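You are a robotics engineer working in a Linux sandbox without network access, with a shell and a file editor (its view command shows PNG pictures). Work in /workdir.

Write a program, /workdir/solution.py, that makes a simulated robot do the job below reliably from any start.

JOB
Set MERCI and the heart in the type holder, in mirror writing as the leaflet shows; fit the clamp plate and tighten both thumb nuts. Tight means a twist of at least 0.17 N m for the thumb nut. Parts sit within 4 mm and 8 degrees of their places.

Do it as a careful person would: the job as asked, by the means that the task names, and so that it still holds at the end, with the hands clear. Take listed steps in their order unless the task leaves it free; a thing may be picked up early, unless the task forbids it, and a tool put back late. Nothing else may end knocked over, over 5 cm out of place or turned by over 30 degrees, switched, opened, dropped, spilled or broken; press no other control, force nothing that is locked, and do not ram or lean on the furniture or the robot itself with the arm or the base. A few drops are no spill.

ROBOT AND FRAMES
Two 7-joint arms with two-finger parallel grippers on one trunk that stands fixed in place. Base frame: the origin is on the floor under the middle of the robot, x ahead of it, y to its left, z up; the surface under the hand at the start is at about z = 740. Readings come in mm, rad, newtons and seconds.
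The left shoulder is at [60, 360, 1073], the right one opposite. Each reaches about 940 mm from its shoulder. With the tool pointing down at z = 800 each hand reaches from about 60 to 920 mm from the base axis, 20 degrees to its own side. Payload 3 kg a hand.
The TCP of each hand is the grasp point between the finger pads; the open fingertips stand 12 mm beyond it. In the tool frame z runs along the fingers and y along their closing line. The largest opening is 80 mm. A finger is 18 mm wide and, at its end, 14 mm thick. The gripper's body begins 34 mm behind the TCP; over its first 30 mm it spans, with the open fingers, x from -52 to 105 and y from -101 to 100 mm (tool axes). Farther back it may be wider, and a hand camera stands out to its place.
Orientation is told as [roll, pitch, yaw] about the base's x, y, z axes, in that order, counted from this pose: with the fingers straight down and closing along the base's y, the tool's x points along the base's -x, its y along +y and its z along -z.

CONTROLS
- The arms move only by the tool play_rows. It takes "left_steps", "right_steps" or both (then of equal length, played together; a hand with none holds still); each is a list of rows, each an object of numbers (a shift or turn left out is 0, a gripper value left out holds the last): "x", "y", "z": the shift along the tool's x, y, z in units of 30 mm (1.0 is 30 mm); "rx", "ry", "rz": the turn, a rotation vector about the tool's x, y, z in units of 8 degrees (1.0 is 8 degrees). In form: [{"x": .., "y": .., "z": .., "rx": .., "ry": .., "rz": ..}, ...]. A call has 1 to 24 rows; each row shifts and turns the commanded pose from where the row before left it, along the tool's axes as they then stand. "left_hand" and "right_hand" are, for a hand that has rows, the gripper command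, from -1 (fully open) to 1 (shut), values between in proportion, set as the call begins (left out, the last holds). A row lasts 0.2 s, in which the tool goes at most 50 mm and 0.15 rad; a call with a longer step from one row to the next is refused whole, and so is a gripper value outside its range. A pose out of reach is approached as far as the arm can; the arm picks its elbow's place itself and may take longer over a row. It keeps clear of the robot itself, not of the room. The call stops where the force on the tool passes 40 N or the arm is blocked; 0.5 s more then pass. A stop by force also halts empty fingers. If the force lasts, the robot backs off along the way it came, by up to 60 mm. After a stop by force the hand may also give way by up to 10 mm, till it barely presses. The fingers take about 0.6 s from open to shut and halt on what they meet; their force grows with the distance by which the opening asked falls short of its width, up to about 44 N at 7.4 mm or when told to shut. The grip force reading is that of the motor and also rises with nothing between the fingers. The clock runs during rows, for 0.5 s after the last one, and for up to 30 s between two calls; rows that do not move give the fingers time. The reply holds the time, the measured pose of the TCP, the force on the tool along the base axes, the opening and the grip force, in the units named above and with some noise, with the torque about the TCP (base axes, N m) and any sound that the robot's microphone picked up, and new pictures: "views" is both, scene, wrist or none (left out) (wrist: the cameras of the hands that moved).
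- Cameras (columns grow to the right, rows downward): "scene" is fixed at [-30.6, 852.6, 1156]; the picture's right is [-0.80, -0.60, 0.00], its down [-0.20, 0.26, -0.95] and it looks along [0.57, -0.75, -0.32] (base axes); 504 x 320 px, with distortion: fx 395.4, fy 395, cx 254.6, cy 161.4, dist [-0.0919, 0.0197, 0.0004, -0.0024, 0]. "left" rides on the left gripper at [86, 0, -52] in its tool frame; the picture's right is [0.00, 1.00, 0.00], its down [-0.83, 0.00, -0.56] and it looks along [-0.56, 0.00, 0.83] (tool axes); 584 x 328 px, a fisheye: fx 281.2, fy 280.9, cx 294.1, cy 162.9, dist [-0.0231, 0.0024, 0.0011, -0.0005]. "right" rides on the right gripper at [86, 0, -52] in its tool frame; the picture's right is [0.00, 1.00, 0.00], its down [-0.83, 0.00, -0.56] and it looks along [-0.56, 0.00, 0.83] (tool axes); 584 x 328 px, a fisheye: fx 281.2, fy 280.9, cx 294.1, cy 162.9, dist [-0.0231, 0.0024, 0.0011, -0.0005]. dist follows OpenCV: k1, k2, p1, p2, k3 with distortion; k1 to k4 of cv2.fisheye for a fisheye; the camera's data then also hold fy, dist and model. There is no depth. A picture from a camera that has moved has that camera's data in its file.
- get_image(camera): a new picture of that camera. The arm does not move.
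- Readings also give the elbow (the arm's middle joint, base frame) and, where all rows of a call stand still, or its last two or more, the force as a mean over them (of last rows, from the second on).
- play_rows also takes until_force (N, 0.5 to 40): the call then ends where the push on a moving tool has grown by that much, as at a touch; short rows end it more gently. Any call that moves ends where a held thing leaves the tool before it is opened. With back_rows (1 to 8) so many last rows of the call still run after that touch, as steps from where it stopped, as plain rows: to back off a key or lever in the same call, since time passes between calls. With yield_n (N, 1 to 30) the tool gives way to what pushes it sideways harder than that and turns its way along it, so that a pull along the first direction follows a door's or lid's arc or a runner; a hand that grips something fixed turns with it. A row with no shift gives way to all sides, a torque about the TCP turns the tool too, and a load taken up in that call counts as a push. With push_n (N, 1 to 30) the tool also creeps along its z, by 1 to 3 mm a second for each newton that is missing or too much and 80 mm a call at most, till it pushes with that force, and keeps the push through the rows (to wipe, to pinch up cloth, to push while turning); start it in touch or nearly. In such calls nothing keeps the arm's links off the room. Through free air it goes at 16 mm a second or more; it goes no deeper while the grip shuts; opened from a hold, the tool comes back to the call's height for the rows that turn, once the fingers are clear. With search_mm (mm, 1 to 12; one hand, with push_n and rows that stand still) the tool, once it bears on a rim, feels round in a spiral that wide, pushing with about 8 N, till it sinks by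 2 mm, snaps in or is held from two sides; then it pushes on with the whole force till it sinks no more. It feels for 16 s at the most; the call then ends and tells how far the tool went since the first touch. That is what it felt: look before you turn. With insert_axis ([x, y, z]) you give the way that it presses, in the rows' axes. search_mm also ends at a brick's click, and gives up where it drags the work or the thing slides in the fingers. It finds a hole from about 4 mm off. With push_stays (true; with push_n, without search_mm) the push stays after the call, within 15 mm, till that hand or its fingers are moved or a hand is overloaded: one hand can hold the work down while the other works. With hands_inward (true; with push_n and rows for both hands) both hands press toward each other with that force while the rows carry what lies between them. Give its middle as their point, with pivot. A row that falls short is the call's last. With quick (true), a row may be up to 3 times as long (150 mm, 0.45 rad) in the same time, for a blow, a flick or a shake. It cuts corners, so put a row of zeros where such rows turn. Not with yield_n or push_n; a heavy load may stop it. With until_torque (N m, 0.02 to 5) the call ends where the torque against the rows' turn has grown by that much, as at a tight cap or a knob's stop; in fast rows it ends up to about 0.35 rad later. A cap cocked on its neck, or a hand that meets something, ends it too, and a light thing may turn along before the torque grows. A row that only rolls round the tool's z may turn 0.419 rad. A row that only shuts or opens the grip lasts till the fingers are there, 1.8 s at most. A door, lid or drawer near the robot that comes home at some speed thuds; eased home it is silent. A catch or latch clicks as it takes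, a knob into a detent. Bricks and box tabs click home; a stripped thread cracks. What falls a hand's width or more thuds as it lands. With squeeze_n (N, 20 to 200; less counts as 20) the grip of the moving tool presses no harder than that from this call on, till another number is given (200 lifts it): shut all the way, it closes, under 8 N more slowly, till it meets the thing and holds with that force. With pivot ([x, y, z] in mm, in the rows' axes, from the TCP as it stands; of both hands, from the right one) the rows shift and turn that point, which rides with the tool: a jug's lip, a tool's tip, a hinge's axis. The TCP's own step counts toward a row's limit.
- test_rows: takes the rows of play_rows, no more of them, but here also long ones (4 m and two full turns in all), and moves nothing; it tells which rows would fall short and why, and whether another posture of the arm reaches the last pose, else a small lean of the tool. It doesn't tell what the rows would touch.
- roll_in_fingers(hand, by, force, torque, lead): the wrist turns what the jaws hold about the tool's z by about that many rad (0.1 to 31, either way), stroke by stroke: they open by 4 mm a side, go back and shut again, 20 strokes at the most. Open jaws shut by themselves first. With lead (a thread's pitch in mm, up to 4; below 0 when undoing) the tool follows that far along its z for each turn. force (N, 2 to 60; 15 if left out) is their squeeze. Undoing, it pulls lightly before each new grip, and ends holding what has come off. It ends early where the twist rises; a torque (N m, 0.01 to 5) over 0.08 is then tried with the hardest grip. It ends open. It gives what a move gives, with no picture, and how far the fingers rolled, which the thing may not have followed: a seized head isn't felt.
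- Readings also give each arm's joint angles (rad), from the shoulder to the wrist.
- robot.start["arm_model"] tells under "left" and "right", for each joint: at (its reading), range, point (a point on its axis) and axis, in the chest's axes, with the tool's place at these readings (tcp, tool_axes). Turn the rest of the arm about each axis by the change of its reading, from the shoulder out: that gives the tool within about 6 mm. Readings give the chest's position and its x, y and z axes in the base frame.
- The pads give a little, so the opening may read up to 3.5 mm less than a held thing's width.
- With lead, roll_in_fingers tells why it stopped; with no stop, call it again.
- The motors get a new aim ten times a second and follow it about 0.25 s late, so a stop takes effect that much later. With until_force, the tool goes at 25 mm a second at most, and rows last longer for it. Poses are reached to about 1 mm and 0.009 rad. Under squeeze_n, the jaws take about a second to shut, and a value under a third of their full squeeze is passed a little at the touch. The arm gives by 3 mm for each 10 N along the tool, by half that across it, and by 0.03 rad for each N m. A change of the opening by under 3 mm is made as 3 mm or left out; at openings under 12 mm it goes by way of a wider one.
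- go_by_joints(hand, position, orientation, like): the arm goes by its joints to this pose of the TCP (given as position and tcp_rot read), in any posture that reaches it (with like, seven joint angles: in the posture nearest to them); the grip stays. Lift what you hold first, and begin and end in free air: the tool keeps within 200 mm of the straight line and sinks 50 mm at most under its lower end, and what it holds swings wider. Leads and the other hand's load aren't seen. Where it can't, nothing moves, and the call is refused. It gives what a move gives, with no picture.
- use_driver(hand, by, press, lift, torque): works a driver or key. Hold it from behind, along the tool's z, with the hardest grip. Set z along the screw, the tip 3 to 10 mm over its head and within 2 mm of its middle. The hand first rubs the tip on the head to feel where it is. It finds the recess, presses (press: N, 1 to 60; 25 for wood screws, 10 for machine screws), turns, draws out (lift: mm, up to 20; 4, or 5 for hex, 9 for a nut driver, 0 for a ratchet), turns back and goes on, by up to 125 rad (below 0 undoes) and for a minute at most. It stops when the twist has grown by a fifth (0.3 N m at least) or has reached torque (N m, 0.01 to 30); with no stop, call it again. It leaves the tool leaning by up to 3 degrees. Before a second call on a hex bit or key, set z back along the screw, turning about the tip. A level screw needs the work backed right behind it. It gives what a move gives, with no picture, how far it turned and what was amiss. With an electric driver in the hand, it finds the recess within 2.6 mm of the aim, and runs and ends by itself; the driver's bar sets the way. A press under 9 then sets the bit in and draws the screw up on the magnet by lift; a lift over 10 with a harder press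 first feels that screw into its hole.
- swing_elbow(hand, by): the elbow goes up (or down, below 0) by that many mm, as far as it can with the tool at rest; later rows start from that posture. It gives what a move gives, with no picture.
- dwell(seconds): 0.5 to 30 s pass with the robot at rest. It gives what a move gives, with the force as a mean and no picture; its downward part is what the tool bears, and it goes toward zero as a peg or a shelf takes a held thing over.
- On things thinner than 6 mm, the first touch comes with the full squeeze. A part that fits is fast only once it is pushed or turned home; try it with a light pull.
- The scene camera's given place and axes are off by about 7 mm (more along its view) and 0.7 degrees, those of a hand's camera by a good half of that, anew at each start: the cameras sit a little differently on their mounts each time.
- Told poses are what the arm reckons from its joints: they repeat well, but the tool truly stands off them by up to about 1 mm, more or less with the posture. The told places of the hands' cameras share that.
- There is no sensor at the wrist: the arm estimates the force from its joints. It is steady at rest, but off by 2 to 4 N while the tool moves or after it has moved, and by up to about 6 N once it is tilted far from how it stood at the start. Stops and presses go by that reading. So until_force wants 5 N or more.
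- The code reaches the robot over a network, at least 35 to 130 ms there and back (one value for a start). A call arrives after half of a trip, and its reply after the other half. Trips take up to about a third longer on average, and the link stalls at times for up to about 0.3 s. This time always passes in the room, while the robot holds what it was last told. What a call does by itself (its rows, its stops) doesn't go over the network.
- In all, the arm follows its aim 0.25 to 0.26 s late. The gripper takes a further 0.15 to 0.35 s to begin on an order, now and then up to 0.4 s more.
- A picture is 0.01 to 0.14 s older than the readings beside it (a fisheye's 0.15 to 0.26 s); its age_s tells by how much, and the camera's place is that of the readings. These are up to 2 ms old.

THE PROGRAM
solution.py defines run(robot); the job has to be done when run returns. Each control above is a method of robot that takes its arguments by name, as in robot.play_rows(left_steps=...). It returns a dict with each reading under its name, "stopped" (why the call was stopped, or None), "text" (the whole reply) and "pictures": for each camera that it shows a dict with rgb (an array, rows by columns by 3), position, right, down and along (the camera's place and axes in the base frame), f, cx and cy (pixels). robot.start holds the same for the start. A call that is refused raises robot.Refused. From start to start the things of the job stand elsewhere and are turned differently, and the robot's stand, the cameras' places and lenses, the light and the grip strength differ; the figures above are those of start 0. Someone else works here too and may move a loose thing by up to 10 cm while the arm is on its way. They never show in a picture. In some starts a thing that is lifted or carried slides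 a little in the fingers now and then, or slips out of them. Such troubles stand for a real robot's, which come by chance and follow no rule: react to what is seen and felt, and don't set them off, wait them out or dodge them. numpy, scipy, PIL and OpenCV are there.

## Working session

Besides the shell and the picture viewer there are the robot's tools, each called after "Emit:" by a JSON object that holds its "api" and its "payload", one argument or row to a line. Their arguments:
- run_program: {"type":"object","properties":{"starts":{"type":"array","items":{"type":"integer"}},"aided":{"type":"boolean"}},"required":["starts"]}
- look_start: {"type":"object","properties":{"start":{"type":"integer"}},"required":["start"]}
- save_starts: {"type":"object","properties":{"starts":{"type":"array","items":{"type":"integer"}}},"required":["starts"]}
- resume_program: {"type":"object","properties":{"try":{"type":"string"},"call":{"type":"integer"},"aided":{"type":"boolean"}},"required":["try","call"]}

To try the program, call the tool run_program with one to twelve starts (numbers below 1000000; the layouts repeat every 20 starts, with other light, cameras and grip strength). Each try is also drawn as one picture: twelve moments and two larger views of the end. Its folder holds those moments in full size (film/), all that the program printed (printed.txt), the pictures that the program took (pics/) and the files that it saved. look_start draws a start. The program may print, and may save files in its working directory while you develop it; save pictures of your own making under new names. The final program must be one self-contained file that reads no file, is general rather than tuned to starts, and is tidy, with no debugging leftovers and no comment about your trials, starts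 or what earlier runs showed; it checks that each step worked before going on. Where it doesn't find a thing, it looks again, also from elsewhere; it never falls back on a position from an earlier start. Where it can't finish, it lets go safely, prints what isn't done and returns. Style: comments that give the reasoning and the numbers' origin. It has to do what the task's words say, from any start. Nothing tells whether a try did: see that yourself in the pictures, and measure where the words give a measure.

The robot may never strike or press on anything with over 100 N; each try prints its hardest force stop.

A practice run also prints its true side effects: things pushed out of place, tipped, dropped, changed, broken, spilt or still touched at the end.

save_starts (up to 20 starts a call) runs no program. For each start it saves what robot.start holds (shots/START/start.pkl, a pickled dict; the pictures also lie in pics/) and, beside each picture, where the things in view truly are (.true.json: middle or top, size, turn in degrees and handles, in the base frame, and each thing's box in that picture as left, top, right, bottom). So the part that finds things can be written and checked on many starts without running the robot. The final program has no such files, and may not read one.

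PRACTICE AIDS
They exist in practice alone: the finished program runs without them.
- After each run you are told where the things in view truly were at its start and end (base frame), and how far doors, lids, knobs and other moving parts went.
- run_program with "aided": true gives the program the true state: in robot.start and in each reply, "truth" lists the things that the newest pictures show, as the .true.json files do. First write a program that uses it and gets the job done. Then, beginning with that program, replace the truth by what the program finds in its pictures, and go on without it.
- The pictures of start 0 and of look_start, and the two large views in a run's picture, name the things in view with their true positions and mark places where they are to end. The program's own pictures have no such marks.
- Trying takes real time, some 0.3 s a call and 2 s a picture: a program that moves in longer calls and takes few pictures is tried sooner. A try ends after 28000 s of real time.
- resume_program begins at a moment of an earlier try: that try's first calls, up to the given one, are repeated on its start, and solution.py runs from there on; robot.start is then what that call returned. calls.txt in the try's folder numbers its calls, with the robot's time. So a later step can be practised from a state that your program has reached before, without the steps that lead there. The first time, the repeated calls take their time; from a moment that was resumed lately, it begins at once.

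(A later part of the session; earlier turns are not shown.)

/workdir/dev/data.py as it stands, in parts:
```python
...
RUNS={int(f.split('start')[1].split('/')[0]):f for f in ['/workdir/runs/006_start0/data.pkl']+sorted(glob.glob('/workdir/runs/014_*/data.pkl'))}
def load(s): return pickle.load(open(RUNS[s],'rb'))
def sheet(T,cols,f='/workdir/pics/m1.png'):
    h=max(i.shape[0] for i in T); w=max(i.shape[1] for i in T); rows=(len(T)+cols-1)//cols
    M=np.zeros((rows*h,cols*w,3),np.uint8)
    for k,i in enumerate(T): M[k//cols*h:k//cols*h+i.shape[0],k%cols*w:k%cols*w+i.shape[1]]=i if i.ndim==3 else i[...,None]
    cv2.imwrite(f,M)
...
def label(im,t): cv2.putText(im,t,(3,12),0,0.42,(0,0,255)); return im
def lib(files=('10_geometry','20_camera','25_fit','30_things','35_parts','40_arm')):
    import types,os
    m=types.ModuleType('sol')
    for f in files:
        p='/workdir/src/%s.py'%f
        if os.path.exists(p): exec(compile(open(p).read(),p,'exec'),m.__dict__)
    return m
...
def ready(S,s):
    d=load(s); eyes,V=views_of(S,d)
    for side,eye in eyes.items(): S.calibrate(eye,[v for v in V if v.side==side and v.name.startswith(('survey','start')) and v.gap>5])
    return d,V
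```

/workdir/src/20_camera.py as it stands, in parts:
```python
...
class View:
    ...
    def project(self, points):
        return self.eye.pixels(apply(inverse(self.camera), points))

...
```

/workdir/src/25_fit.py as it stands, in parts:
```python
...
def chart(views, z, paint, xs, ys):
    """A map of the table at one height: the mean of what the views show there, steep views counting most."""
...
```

View /workdir/start0/pics/000_scene.png

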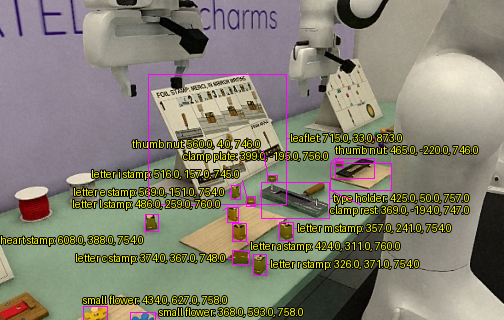

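```bash
cd /workdir; cat dev/show.py dev/t9.py dev/layouts.py; python3 dev/layouts.py | head -60; python3 - <<'E'
import sys; sys.path.insert(0,'dev')
from data import *
d=load(7)
print([ (i,l['name'],l['side']) for i,l in enumerate(d['log'])])
for k,t in d['truth'].items(): print(k,t)
E
```

```text
import sys,pickle,cv2,numpy as np
d=pickle.load(open(sys.argv[1],'rb'))
idx=[int(a) for a in sys.argv[3:]]
cols=int(sys.argv[2])
T=[]
for i in idx:
    l=d['log'][i]; im=np.ascontiguousarray(l['reply']['pictures'][l['side']]['rgb'][:,:,::-1])
    cv2.putText(im,'%d %s'%(i,l['name'][:24]),(4,14),0,0.45,(0,0,255)); T.append(im)
h,w=T[0].shape[:2]; rows=(len(T)+cols-1)//cols
M=np.zeros((rows*h,cols*w,3),np.uint8)
for k,i in enumerate(T): M[k//cols*h:k//cols*h+h,k%cols*w:k%cols*w+w]=i
cv2.imwrite('pics/m1.png',M)
import sys,time; sys.path.insert(0,'dev')
from data import *
S=lib(); k=np.r_[1,1,1,57.3,57.3,57.3]; T=[]
for s in RUNS:
    d,V=ready(S,s); vs=[v for v in V if v.name.startswith('survey')]; t0=time.time()
    for name,shape,pat,z,yaws,off in (('type holder',S.HOLDER,S.HOLDER_PATTERN,756,range(0,360,5),(0,-50.7,0)),('clamp plate',S.PLATE,S.PLATE_PATTERN,759,range(0,180,5),(0,0,14)),('leaflet',S.LEAFLET,S.LEAFLET_PATTERN,740,np.arange(-130,-49,2.5),(0,-96.5,0))):
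        P=S.match(vs,z,pat,yaws); t=d['truth'].get(name)
        print(s,name,[(round(float(sc),2),*p[:2,3].round().tolist(),round(S.yaw_of(p))) for sc,p in P[:5 if name=='leaflet' else 2]],end=' ')
        for sc,p in P[:4 if name=='leaflet' else 1]:
            if sc<0.45: continue
            q,ag=S.align(shape,p@S.frame((0,0,off[2])),vs,S.ON_LEVEL)
            if t:
                G=S.frame((*t['centre'][:2],740),t['yaw'])@S.frame(off)
                if name!='leaflet' or S.apart(G,q)<200: print((S.inverse(G)@q)[:2,3],'%.1f'%S.wrap(S.yaw_of(q)-t['yaw'],180),end=' ')
            print('ag %.2f'%ag,end=' ')
        print()
    print('time',time.time()-t0)
import json,pickle
for s in range(20):
    th={}
    for c in ('scene','left','right'):
        for t in json.load(open(f'shots/{s}/pics/000_{c}.true.json'))['things']:
            th[(t['name'],tuple(t['centre']))]=t
    d=pickle.load(open(f'shots/{s}/start.pkl','rb'))
    print('== start',s,'L',d['left_position'],'R',d['right_position'],'scene',d['pictures']['scene']['position'],'chest',d['chest position'])
    for k in sorted(th):
        t=th[k]
        print('   ',t['name'],t['centre'],t['size'],t['yaw'],t['tilt'],t['foot_top_z'],{a:b for a,b in t.items() if a not in('name','centre','size','yaw','tilt','foot_top_z','box')} or '')
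== start 0 L [460.8, 461.0, 1069.8] R [480.0, -70.8, 993.5] scene [ -30.6  852.6 1156. ] chest [-0.1, -0.0, 1072.8]
    clamp plate [399.0, -195.0, 756.0] [168.0, 40.0, 5.0] -93.0 0 [754.0, 759.0] 
    clamp rest [369.0, -194.0, 747.0] [190.0, 120.0, 14.0] -93.0 0 [740.0, 754.0] 
    heart stamp [608.0, 388.0, 754.0] [21.0, 24.0, 29.0] -32.0 0 [740.0, 769.0] 
    leaflet [715.0, 33.0, 873.0] [420.0, 193.0, 265.0] -85.0 0 [740.0, 1005.0] 
    letter a stamp [424.0, 311.0, 760.0] [18.0, 24.0, 29.0] -90.0 0 [746.0, 775.0] 
    letter c stamp [374.0, 367.0, 748.0] [16.0, 24.0, 29.0] -144.0 90 [740.0, 755.0] 
    letter e stamp [569.0, 151.0, 754.0] [12.0, 24.0, 29.0] 7.0 0 [740.0, 769.0] 
    letter i stamp [516.0, 157.0, 745.0] [11.0, 24.0, 29.0] 161.0 90 [740.0, 751.0] 
    letter l stamp [486.0, 259.0, 760.0] [10.0, 24.0, 29.0] -90.0 0 [746.0, 775.0] 
    letter m stamp [357.0, 241.0, 754.0] [19.0, 24.0, 29.0] -110.0 0 [740.0, 769.0] 
    letter r stamp [326.0, 371.0, 754.0] [14.0, 24.0, 29.0] 9.0 0 [740.0, 769.0] 
    small flower [368.0, 593.0, 758.0] [33.0, 34.0, 7.0] -56.0 0 [754.0, 761.0] 
    small flower [434.0, 627.0, 758.0] [33.0, 34.0, 7.0] -22.0 0 [754.0, 761.0] 
    thumb nut [465.0, -220.0, 746.0] [25.0, 24.0, 11.0] -122.0 0 [740.0, 751.0] 
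    thumb nut [560.0, 4.0, 746.0] [25.0, 24.0, 11.0] -81.0 0 [740.0, 751.0] 
    type holder [425.0, 50.0, 757.0] [172.0, 149.0, 35.0] 175.0 0 [740.0, 775.0] 
== start 1 L [523.3, 367.2, 992.5] R [622.4, -173.8, 1022.1] scene [  85.5 -597.3 1421.4] chest [0.0, 0.2, 1072.9]
    clamp plate [595.0, -258.0, 756.0] [168.0, 40.0, 5.0] -77.0 0 [754.0, 759.0] 
    clamp rest [566.0, -265.0, 747.0] [190.0, 120.0, 14.0] -77.0 0 [740.0, 754.0] 
    heart stamp [465.0, 426.0, 754.0] [21.0, 24.0, 29.0] -38.0 0 [740.0, 769.0] 
    leaflet [785.0, -104.0, 873.0] [420.0, 193.0, 265.0] -82.0 0 [740.0, 1005.0] 
    letter a stamp [474.0, 261.0, 760.0] [18.0, 24.0, 29.0] -90.0 0 [746.0, 775.0] 
    letter c stamp [352.0, 106.0, 754.0] [16.0, 24.0, 29.0] 37.0 0 [740.0, 769.0] 
    letter e stamp [400.0, 152.0, 754.0] [12.0, 24.0, 29.0] -31.0 0 [740.0, 769.0] 
    letter i stamp [383.0, 284.0, 754.0] [11.0, 24.0, 29.0] -177.0 0 [740.0, 769.0] 
    letter l stamp [536.0, 209.0, 760.0] [10.0, 24.0, 29.0] -90.0 0 [746.0, 775.0] 
    letter m stamp [687.0, 282.0, 754.0] [19.0, 24.0, 29.0] 74.0 0 [740.0, 769.0] 
    letter r stamp [714.0, 151.0, 754.0] [14.0, 24.0, 29.0] -150.0 0 [740.0, 769.0] 
    small flower [417.0, 543.0, 758.0] [33.0, 34.0, 7.0] -56.0 0 [754.0, 761.0] 
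    thumb nut [408.0, -244.0, 746.0] [25.0, 24.0, 11.0] -163.0 0 [740.0, 751.0] 
    thumb nut [408.0, -134.0, 746.0] [25.0, 24.0, 11.0] -173.0 0 [740.0, 751.0] 
    type board [505.0, 235.0, 743.0] [215.0, 120.0, 6.0] -90.0 0 [740.0, 746.0] 
    type holder [544.0, -11.0, 757.0] [172.0, 149.0, 35.0] 10.0 0 [740.0, 775.0] 
== start 2 L [657.9, 202.5, 1081.7] R [565.7, -211.7, 1086.6] scene [ 240.5   30.  1753.3] chest [-0.1, 0.1, 1073.0]
    clamp plate [596.0, -409.0, 756.0] [168.0, 40.0, 5.0] -73.0 0 [754.0, 759.0] 
    clamp rest [568.0, -418.0, 747.0] [190.0, 120.0, 14.0] -73.0 0 [740.0, 754.0] 
    heart stamp [467.0, 122.0, 754.0] [21.0, 24.0, 29.0] -144.0 0 [740.0, 769.0] 
    letter a stamp [574.0, 111.0, 760.0] [18.0, 24.0, 29.0] -90.0 0 [746.0, 775.0] 
    letter c stamp [658.0, 11.0, 760.0] [16.0, 24.0, 29.0] -149.0 0 [746.0, 775.0] 
    letter e stamp [719.0, 6.0, 754.0] [12.0, 24.0, 29.0] 48.0 0 [740.0, 769.0] 
    letter i stamp [649.0, 94.0, 760.0] [11.0, 24.0, 29.0] 76.0 0 [746.0, 775.0] 
    letter l stamp [636.0, 59.0, 760.0] [10.0, 24.0, 29.0] -90.0 0 [746.0, 775.0] 
    letter m stamp [594.0, 264.0, 754.0] [19.0, 24.0, 29.0] 9.0 0 [740.0, 769.0] 
    letter r stamp [498.0, 52.0, 754.0] [14.0, 24.0, 29.0] 101.0 0 [740.0, 769.0] 
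    small flower [518.0, 393.0, 758.0] [33.0, 34.0, 7.0] -56.0 0 [754.0, 761.0] 
    small flower [584.0, 426.0, 758.0] [33.0, 34.0, 7.0] -22.0 0 [754.0, 761.0] 
    thumb nut [658.0, -272.0, 746.0] [25.0, 24.0, 11.0] -179.0 0 [740.0, 751.0] 
    thumb nut [743.0, -392.0, 746.0] [25.0, 24.0, 11.0] 124.0 0 [740.0, 751.0] 
    type board [605.0, 85.0, 743.0] [215.0, 120.0, 6.0] -90.0 0 [740.0, 746.0] 
    type holder [589.0, -143.0, 757.0] [172.0, 149.0, 35.0] -173.0 0 [740.0, 775.0] 
== start 3 L [505.9, 264.2, 1073.5] R [605.3, -232.1, 990.7] scene [ 219.2  571.2 1419.3] chest [0.1, -0.0, 1073.0]
    clamp plate [443.0, -375.0, 756.0] [168.0, 40.0, 5.0] -62.0 0 [754.0, 759.0] 
    clamp rest [417.0, -389.0, 747.0] [190.0, 120.0, 14.0] -62.0 0 [740.0, 754.0] 
    heart stamp [259.0, 64.0, 754.0] [21.0, 24.0, 29.0] 110.0 0 [740.0, 769.0] 
    leaflet [688.0, -85.0, 873.0] [420.0, 193.0, 265.0] -94.0 0 [740.0, 1005.0] 
    letter a stamp [360.0, 136.0, 760.0] [18.0, 24.0, 29.0] -90.0 0 [746.0, 775.0] 
    letter c stamp [498.0, 34.0, 754.0] [16.0, 24.0, 29.0] 109.0 0 [740.0, 769.0] 
    letter e stamp [413.0, 264.0, 754.0] [12.0, 24.0, 29.0] 143.0 0 [740.0, 769.0] 
    letter i stamp [492.0, 75.0, 754.0] [11.0, 24.0, 29.0] 69.0 0 [740.0, 769.0] 
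[(0, 'start', 'left'), (1, 'start', 'right'), (2, 'survey0', 'left'), (3, 'survey1', 'left'), (4, 'survey2', 'left'), (5, 'survey3', 'left'), (6, 'survey0', 'right'), (7, 'survey1', 'right'), (8, 'survey2', 'right'), (9, 'survey3', 'right'), (10, 'holder0', 'left'), (11, 'holder1', 'left'), (12, 'holder2', 'left'), (13, 'holder3', 'left'), (14, 'holder4', 'left'), (15, 'holder5', 'left'), (16, 'heart stamp/top', 'left'), (17, 'heart stamp/pre', 'left'), (18, 'letter i stamp/top', 'left'), (19, 'letter i stamp/pre', 'left'), (20, 'letter i stamp/x-110', 'left'), (21, 'letter i stamp/x100', 'left'), (22, 'letter i stamp/x-200', 'left'), (23, 'letter c stamp/top', 'left'), (24, 'letter c stamp/pre', 'left'), (25, 'letter r stamp/top', 'left'), (26, 'letter r stamp/pre', 'left'), (27, 'letter e stamp/top', 'left'), (28, 'letter e stamp/pre', 'left'), (29, 'letter m stamp/top', 'left'), (30, 'letter m stamp/pre', 'left'), (31, 'letter l stamp/top', 'left'), (32, 'letter a stamp/top', 'left'), (33, 'holder0', 'right'), (34, 'holder1', 'right'), (35, 'holder2', 'right'), (36, 'holder3', 'right'), (37, 'holder4', 'right'), (38, 'holder5', 'right'), (39, 'plate0', 'right'), (40, 'plate1', 'right'), (41, 'thumb nut[44, -22, 62]/top', 'right'), (42, 'thumb nut[44, -22, 62]/pre', 'right'), (43, 'thumb nut[24, -29, 62]/top', 'right'), (44, 'thumb nut[24, -29, 62]/pre', 'right')]
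type holder {'name': 'type holder', 'centre': [316.0, -73.0, 757.0], 'size': [172.0, 149.0, 35.0], 'yaw': -86.0, 'tilt': 0, 'foot_top_z': [740.0, 775.0]}
heart stamp {'name': 'heart stamp', 'centre': [517.0, 184.0, 754.0], 'size': [21.0, 24.0, 29.0], 'yaw': 6.0, 'tilt': 0, 'foot_top_z': [740.0, 769.0]}
letter i stamp {'name': 'letter i stamp', 'centre': [440.0, 305.0, 745.0], 'size': [11.0, 24.0, 29.0], 'yaw': 141.0, 'tilt': 90, 'foot_top_z': [740.0, 751.0]}
letter c stamp {'name': 'letter c stamp', 'centre': [465.0, 55.0, 754.0], 'size': [16.0, 24.0, 29.0], 'yaw': 103.0, 'tilt': 0, 'foot_top_z': [740.0, 769.0]}
letter r stamp {'name': 'letter r stamp', 'centre': [481.0, -115.0, 754.0], 'size': [14.0, 24.0, 29.0], 'yaw': 81.0, 'tilt': 0, 'foot_top_z': [740.0, 769.0]}
letter e stamp {'name': 'letter e stamp', 'centre': [276.0, 131.0, 760.0], 'size': [12.0, 24.0, 29.0], 'yaw': -140.0, 'tilt': 0, 'foot_top_z': [746.0, 775.0]}
letter m stamp {'name': 'letter m stamp', 'centre': [492.0, 123.0, 754.0], 'size': [19.0, 24.0, 29.0], 'yaw': -63.0, 'tilt': 0, 'foot_top_z': [740.0, 769.0]}
clamp plate {'name': 'clamp plate', 'centre': [372.0, -304.0, 756.0], 'size': [168.0, 40.0, 5.0], 'yaw': -69.0, 'tilt': 0, 'foot_top_z': [754.0, 759.0]}
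thumb nut[44, -22, 62] {'name': 'thumb nut', 'centre': [525.0, -258.0, 746.0], 'size': [25.0, 24.0, 11.0], 'yaw': -52.0, 'tilt': 0, 'foot_top_z': [740.0, 751.0]}
thumb nut[24, -29, 62] {'name': 'thumb nut', 'centre': [286.0, -347.0, 750.0], 'size': [25.0, 24.0, 11.0], 'yaw': 100.0, 'tilt': 23, 'foot_top_z': [739.0, 760.0]}
clamp rest {'name': 'clamp rest', 'centre': [344.0, -315.0, 747.0], 'size': [190.0, 120.0, 14.0], 'yaw': -69.0, 'tilt': 0, 'foot_top_z': [740.0, 754.0]}
letter l stamp {'name': 'letter l stamp', 'centre': [365.0, 189.0, 760.0], 'size': [10.0, 24.0, 29.0], 'yaw': -101.0, 'tilt': 0, 'foot_top_z': [746.0, 775.0]}
type board {'name': 'type board', 'centre': [340.0, 221.0, 743.0], 'size': [215.0, 120.0, 6.0], 'yaw': -101.0, 'tilt': 0, 'foot_top_z': [740.0, 746.0]}
letter a stamp {'name': 'letter a stamp', 'centre': [314.0, 252.0, 760.0], 'size': [18.0, 24.0, 29.0], 'yaw': -101.0, 'tilt': 0, 'foot_top_z': [746.0, 775.0]}
leaflet {'name': 'leaflet', 'centre': [686.0, -111.0, 873.0], 'size': [420.0, 193.0, 265.0], 'yaw': -94.0, 'tilt': 0, 'foot_top_z': [740.0, 1005.0]}
spacer bead[36, -48, 62] {'name': 'spacer bead', 'centre': [432.0, -579.0, 750.0], 'size': [18.0, 17.0, 9.0], 'yaw': -90.0, 'tilt': 0, 'foot_top_z': [746.0, 755.0]}
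small bead[32, -48, 63] {'name': 'small bead', 'centre': [378.0, -579.0, 754.0], 'size': [20.0, 19.0, 17.0], 'yaw': -90.0, 'tilt': 0, 'foot_top_z': [746.0, 763.0]}
small bead[32, -53, 63] {'name': 'small bead', 'centre': [378.0, -633.0, 754.0], 'size': [20.0, 19.0, 17.0], 'yaw': -90.0, 'tilt': 0, 'foot_top_z': [746.0, 763.0]}
small bead[36, -53, 63] {'name': 'small bead', 'centre': [432.0, -633.0, 754.0], 'size': [20.0, 19.0, 17.0], 'yaw': -90.0, 'tilt': 0, 'foot_top_z': [746.0, 763.0]}
cracked bead[36, -57, 63] {'name': 'cracked bead', 'centre': [432.0, -687.0, 757.0], 'size': [25.0, 24.0, 22.0], 'yaw': -90.0, 'tilt': 0, 'foot_top_z': [746.0, 768.0]}
small flower[32, 44, 63] {'name': 'small flower', 'centre': [384.0, 527.0, 758.0], 'size': [33.0, 34.0, 7.0], 'yaw': -22.0, 'tilt': 0, 'foot_top_z': [754.0, 761.0]}
end knob {'name': 'end knob', 'centre': [378.0, -687.0, 755.0], 'size': [20.0, 19.0, 18.0], 'yaw': -90.0, 'tilt': 0, 'foot_top_z': [746.0, 764.0]}
small flower[32, 49, 63] {'name': 'small flower', 'centre': [384.0, 592.0, 758.0], 'size': [33.0, 34.0, 7.0], 'yaw': -39.0, 'tilt': 0, 'foot_top_z': [754.0, 761.0]}
small flower[26, 47, 63] {'name': 'small flower', 'centre': [317.0, 559.0, 758.0], 'size': [33.0, 34.0, 7.0], 'yaw': -73.0, 'tilt': 0, 'foot_top_z': [754.0, 761.0]}
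small peg board {'name': 'small peg board', 'centre': [350.0, 560.0, 750.0], 'size': [188.0, 122.0, 20.0], 'yaw': -90.0, 'tilt': 0, 'foot_top_z': [740.0, 760.0]}
small flower[26, 41, 63] {'name': 'small flower', 'centre': [317.0, 493.0, 758.0], 'size': [33.0, 34.0, 7.0], 'yaw': -56.0, 'tilt': 0, 'foot_top_z': [754.0, 761.0]}
small flower[26, 52, 63] {'name': 'small flower', 'centre': [317.0, 625.0, 758.0], 'size': [33.0, 34.0, 7.0], 'yaw': -90.0, 'tilt': 0, 'foot_top_z': [754.0, 761.0]}
twine reel[68, 25, 64] {'name': 'twine reel', 'centre': [810.0, 300.0, 770.0], 'size': [72.0, 72.0, 60.0], 'yaw': -20.0, 'tilt': 0, 'foot_top_z': [740.0, 800.0]}Traceback (most recent call last):
  File "/workdir/dev/layouts.py", line 11, in <module>
    print('   ',t['name'],t['centre'],t['size'],t['yaw'],t['tilt'],t['foot_top_z'],{a:b for a,b in t.items() if a not in('name','centre','size','yaw','tilt','foot_top_z','box')} or '')
    ~~~~~^^^^^^^^^^^^^^^^^^^^^^^^^^^^^^^^^^^^^^^^^^^^^^^^^^^^^^^^^^^^^^^^^^^^^^^^^^^^^^^^^^^^^^^^^^^^^^^^^^^^^^^^^^^^^^^^^^^^^^^^^^^^^^^^^^^^^^^^^^^^^^^^^^^^^^^^^^^^^^^^^^^^^^^^^^^^^^^
BrokenPipeError: [Errno 32] Broken pipe
```

```bash
cd /workdir; python3 dev/show.py runs/014_start7/data.pkl 3 2 3 4 5 8 9 16 17 18 19 20 43
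```

```text
(no output)
```

View /workdir/pics/m1.png

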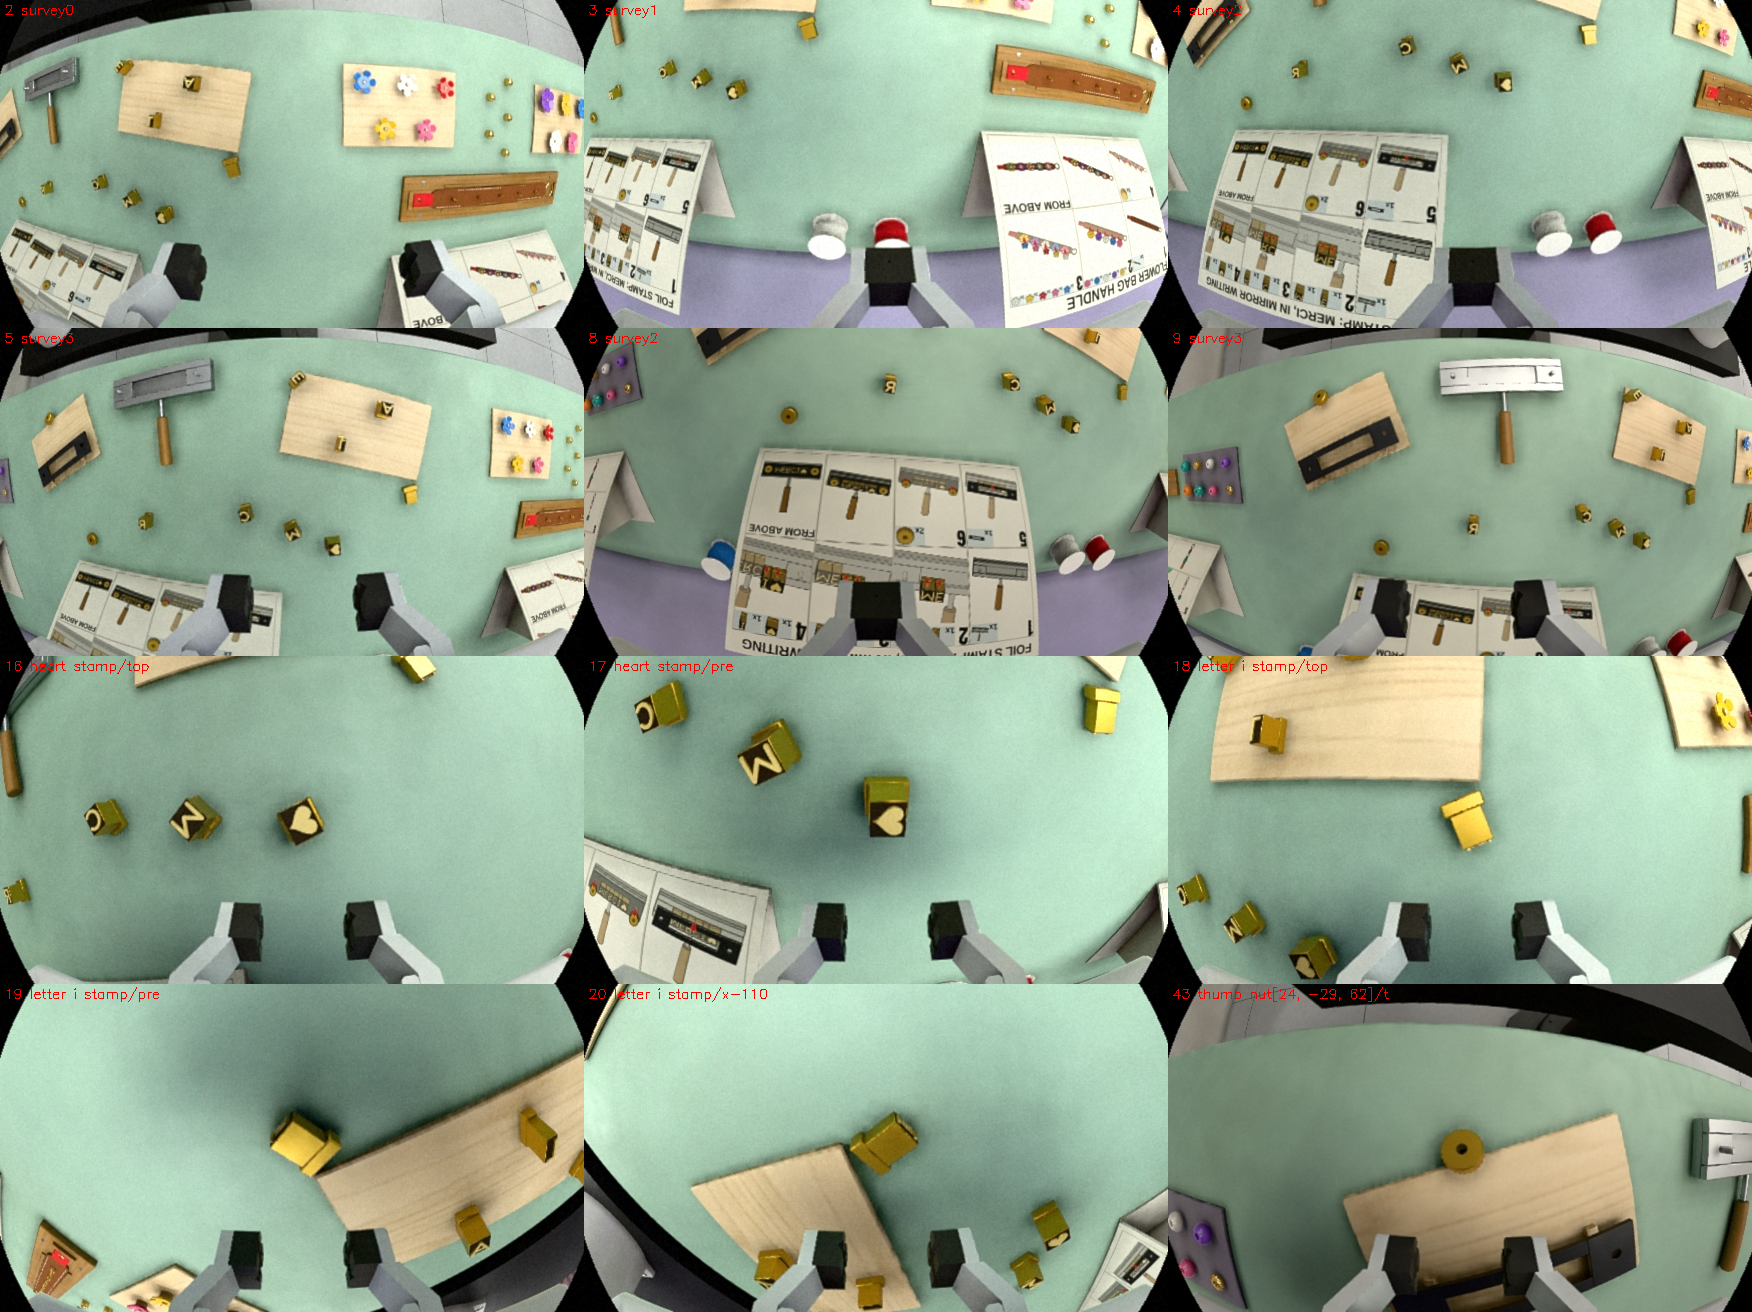

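```bash
cd /workdir; cat > dev/t10.py <<'E'
import sys,time; sys.path.insert(0,'dev')
from data import *
S=lib(); T=[]
for s in RUNS:
    d,V=ready(S,s); vs=[v for v in V if v.name.startswith('survey')]
    xs,ys=np.arange(60,1100,3.),np.arange(-900,900,3.)
    im=np.stack([S.chart(vs,740,lambda v:v.rgb[...,c].astype(np.float32),xs,ys) for c in (2,1,0)],-1).clip(0,255).astype(np.uint8)
    im=np.ascontiguousarray(im.transpose(1,0,2)[::-1,::-1])
    for x in (200,800,900,1000): cv2.line(im,(0,int((1099-x)/3)),(20,int((1099-x)/3)),(0,0,255)); cv2.putText(im,str(x),(22,int((1099-x)/3)),0,0.35,(0,0,255))
    T.append(label(im,str(s)))
sheet(T,3)
E
python3 dev/t10.py
```

```text
(no output)
```

View /workdir/pics/m1.png

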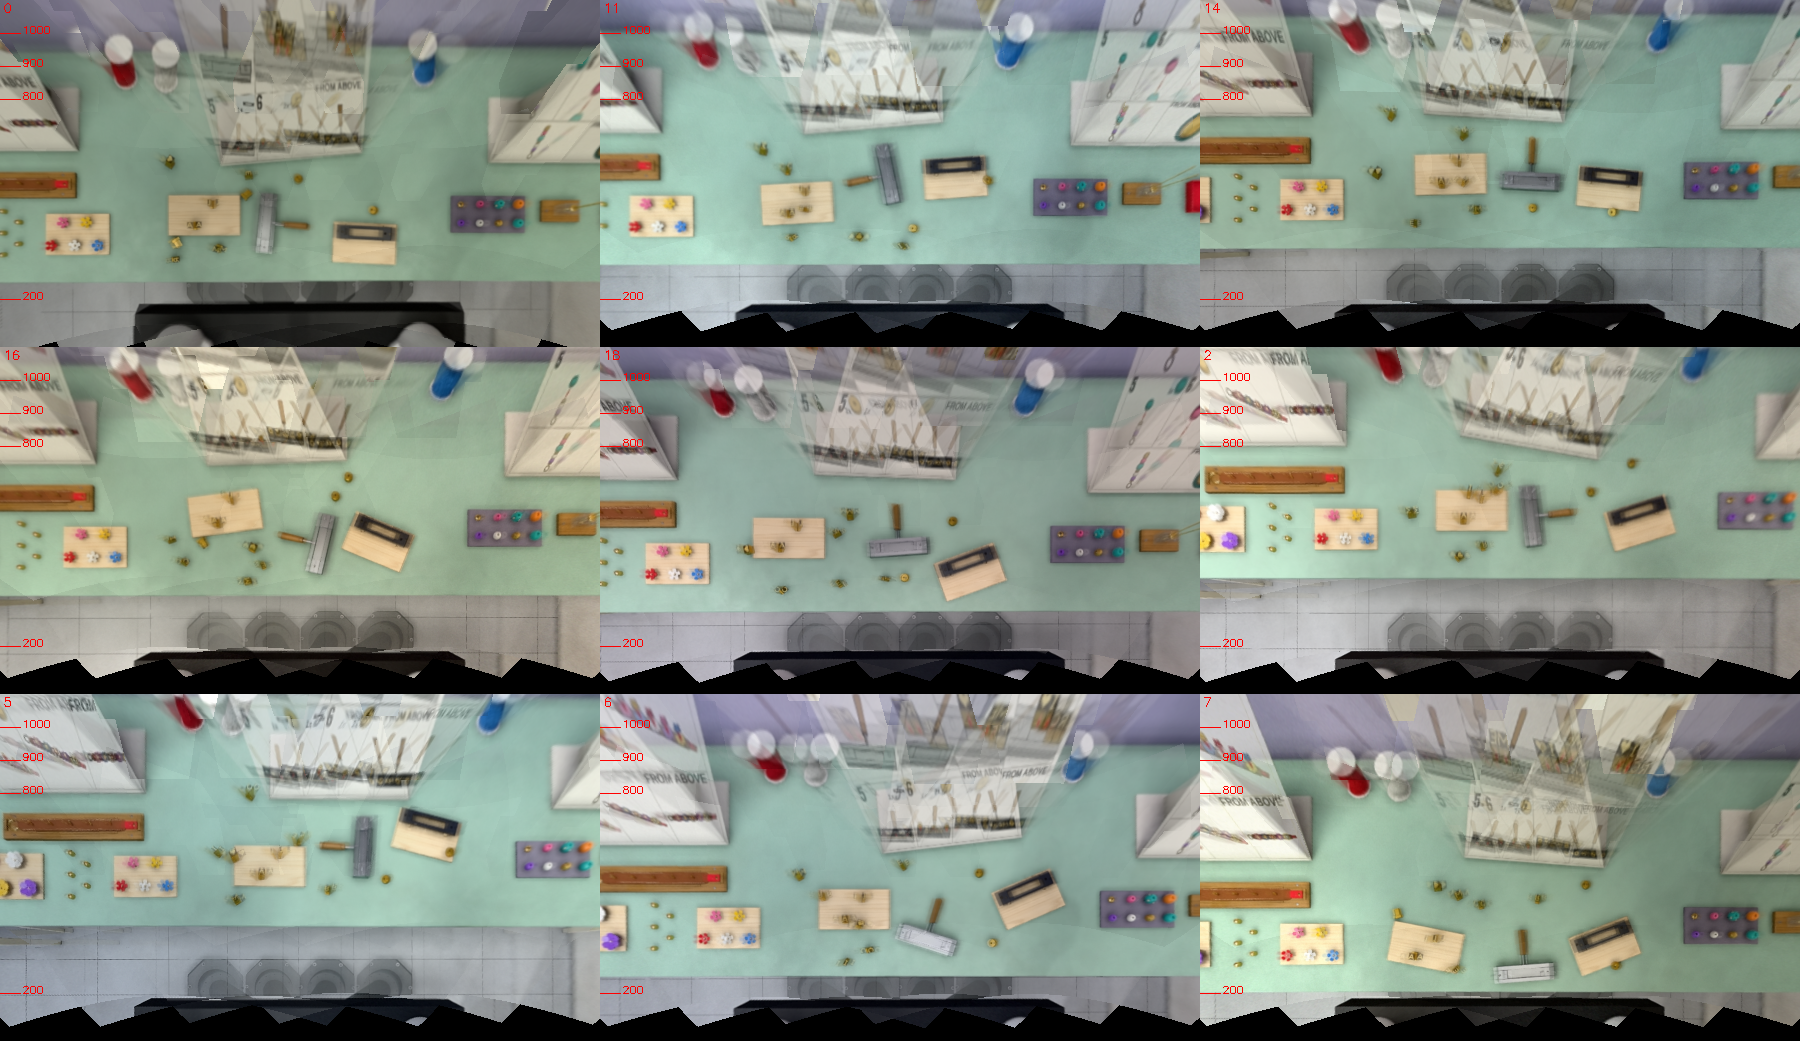

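```bash
cd /workdir; cat > dev/t11.py <<'E'
import sys,time; sys.path.insert(0,'dev')
from data import *
S=lib(); T=[]
for s in RUNS:
    d,V=ready(S,s)
    sel=[v for v in V if v.name.startswith(('heart stamp/','letter a stamp/top'))][:3]+[v for v in V if 'nut' in v.name and v.name.endswith(('top','pre'))][2:4]
    for v in sel:
        t=d['truth'].get(v.name.split('/')[0])
        if t is None: continue
        c=np.round(v.project(np.array(t['centre'],float))).astype(int); h=45
        cut=lambda im: cv2.resize(cv2.copyMakeBorder(im,h,h,h,h,0)[c[1]:c[1]+2*h,c[0]:c[0]+2*h],None,fx=1.7,fy=1.7)
        T.append(label(cut(v.rgb[:,:,::-1]),str(s)))
        T.append(cut((np.stack([v.dark,v.table+0.5*v.wood,v.brass+0.5*v.wood],-1).clip(0,1)*255).astype(np.uint8)))
        if v.name=='heart stamp/top':
            p=np.round(v.project(np.r_[t['centre'][:2],t['foot_top_z'][1]])).astype(int); print(s,'cream',v.light[p[1],p[0]],v.red[p[1],p[0]],v.blue[p[1],p[0]])
sheet(T,10)
E
python3 dev/t11.py
```

```text
0 cream 0.13037252 0.28561783 -0.32008553
11 cream 0.15399218 0.2831912 -0.30041838
14 cream 0.21863127 0.27990603 -0.29765272
16 cream 0.124803066 0.28178835 -0.32837343
18 cream -0.6837144 0.3278234 -0.39728498
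2 cream 0.097234726 0.2707405 -0.31081653
5 cream 0.08428717 0.27898932 -0.28637075
6 cream 0.07606459 0.2912469 -0.30992174
7 cream 0.1678567 0.2752061 -0.3041072
```

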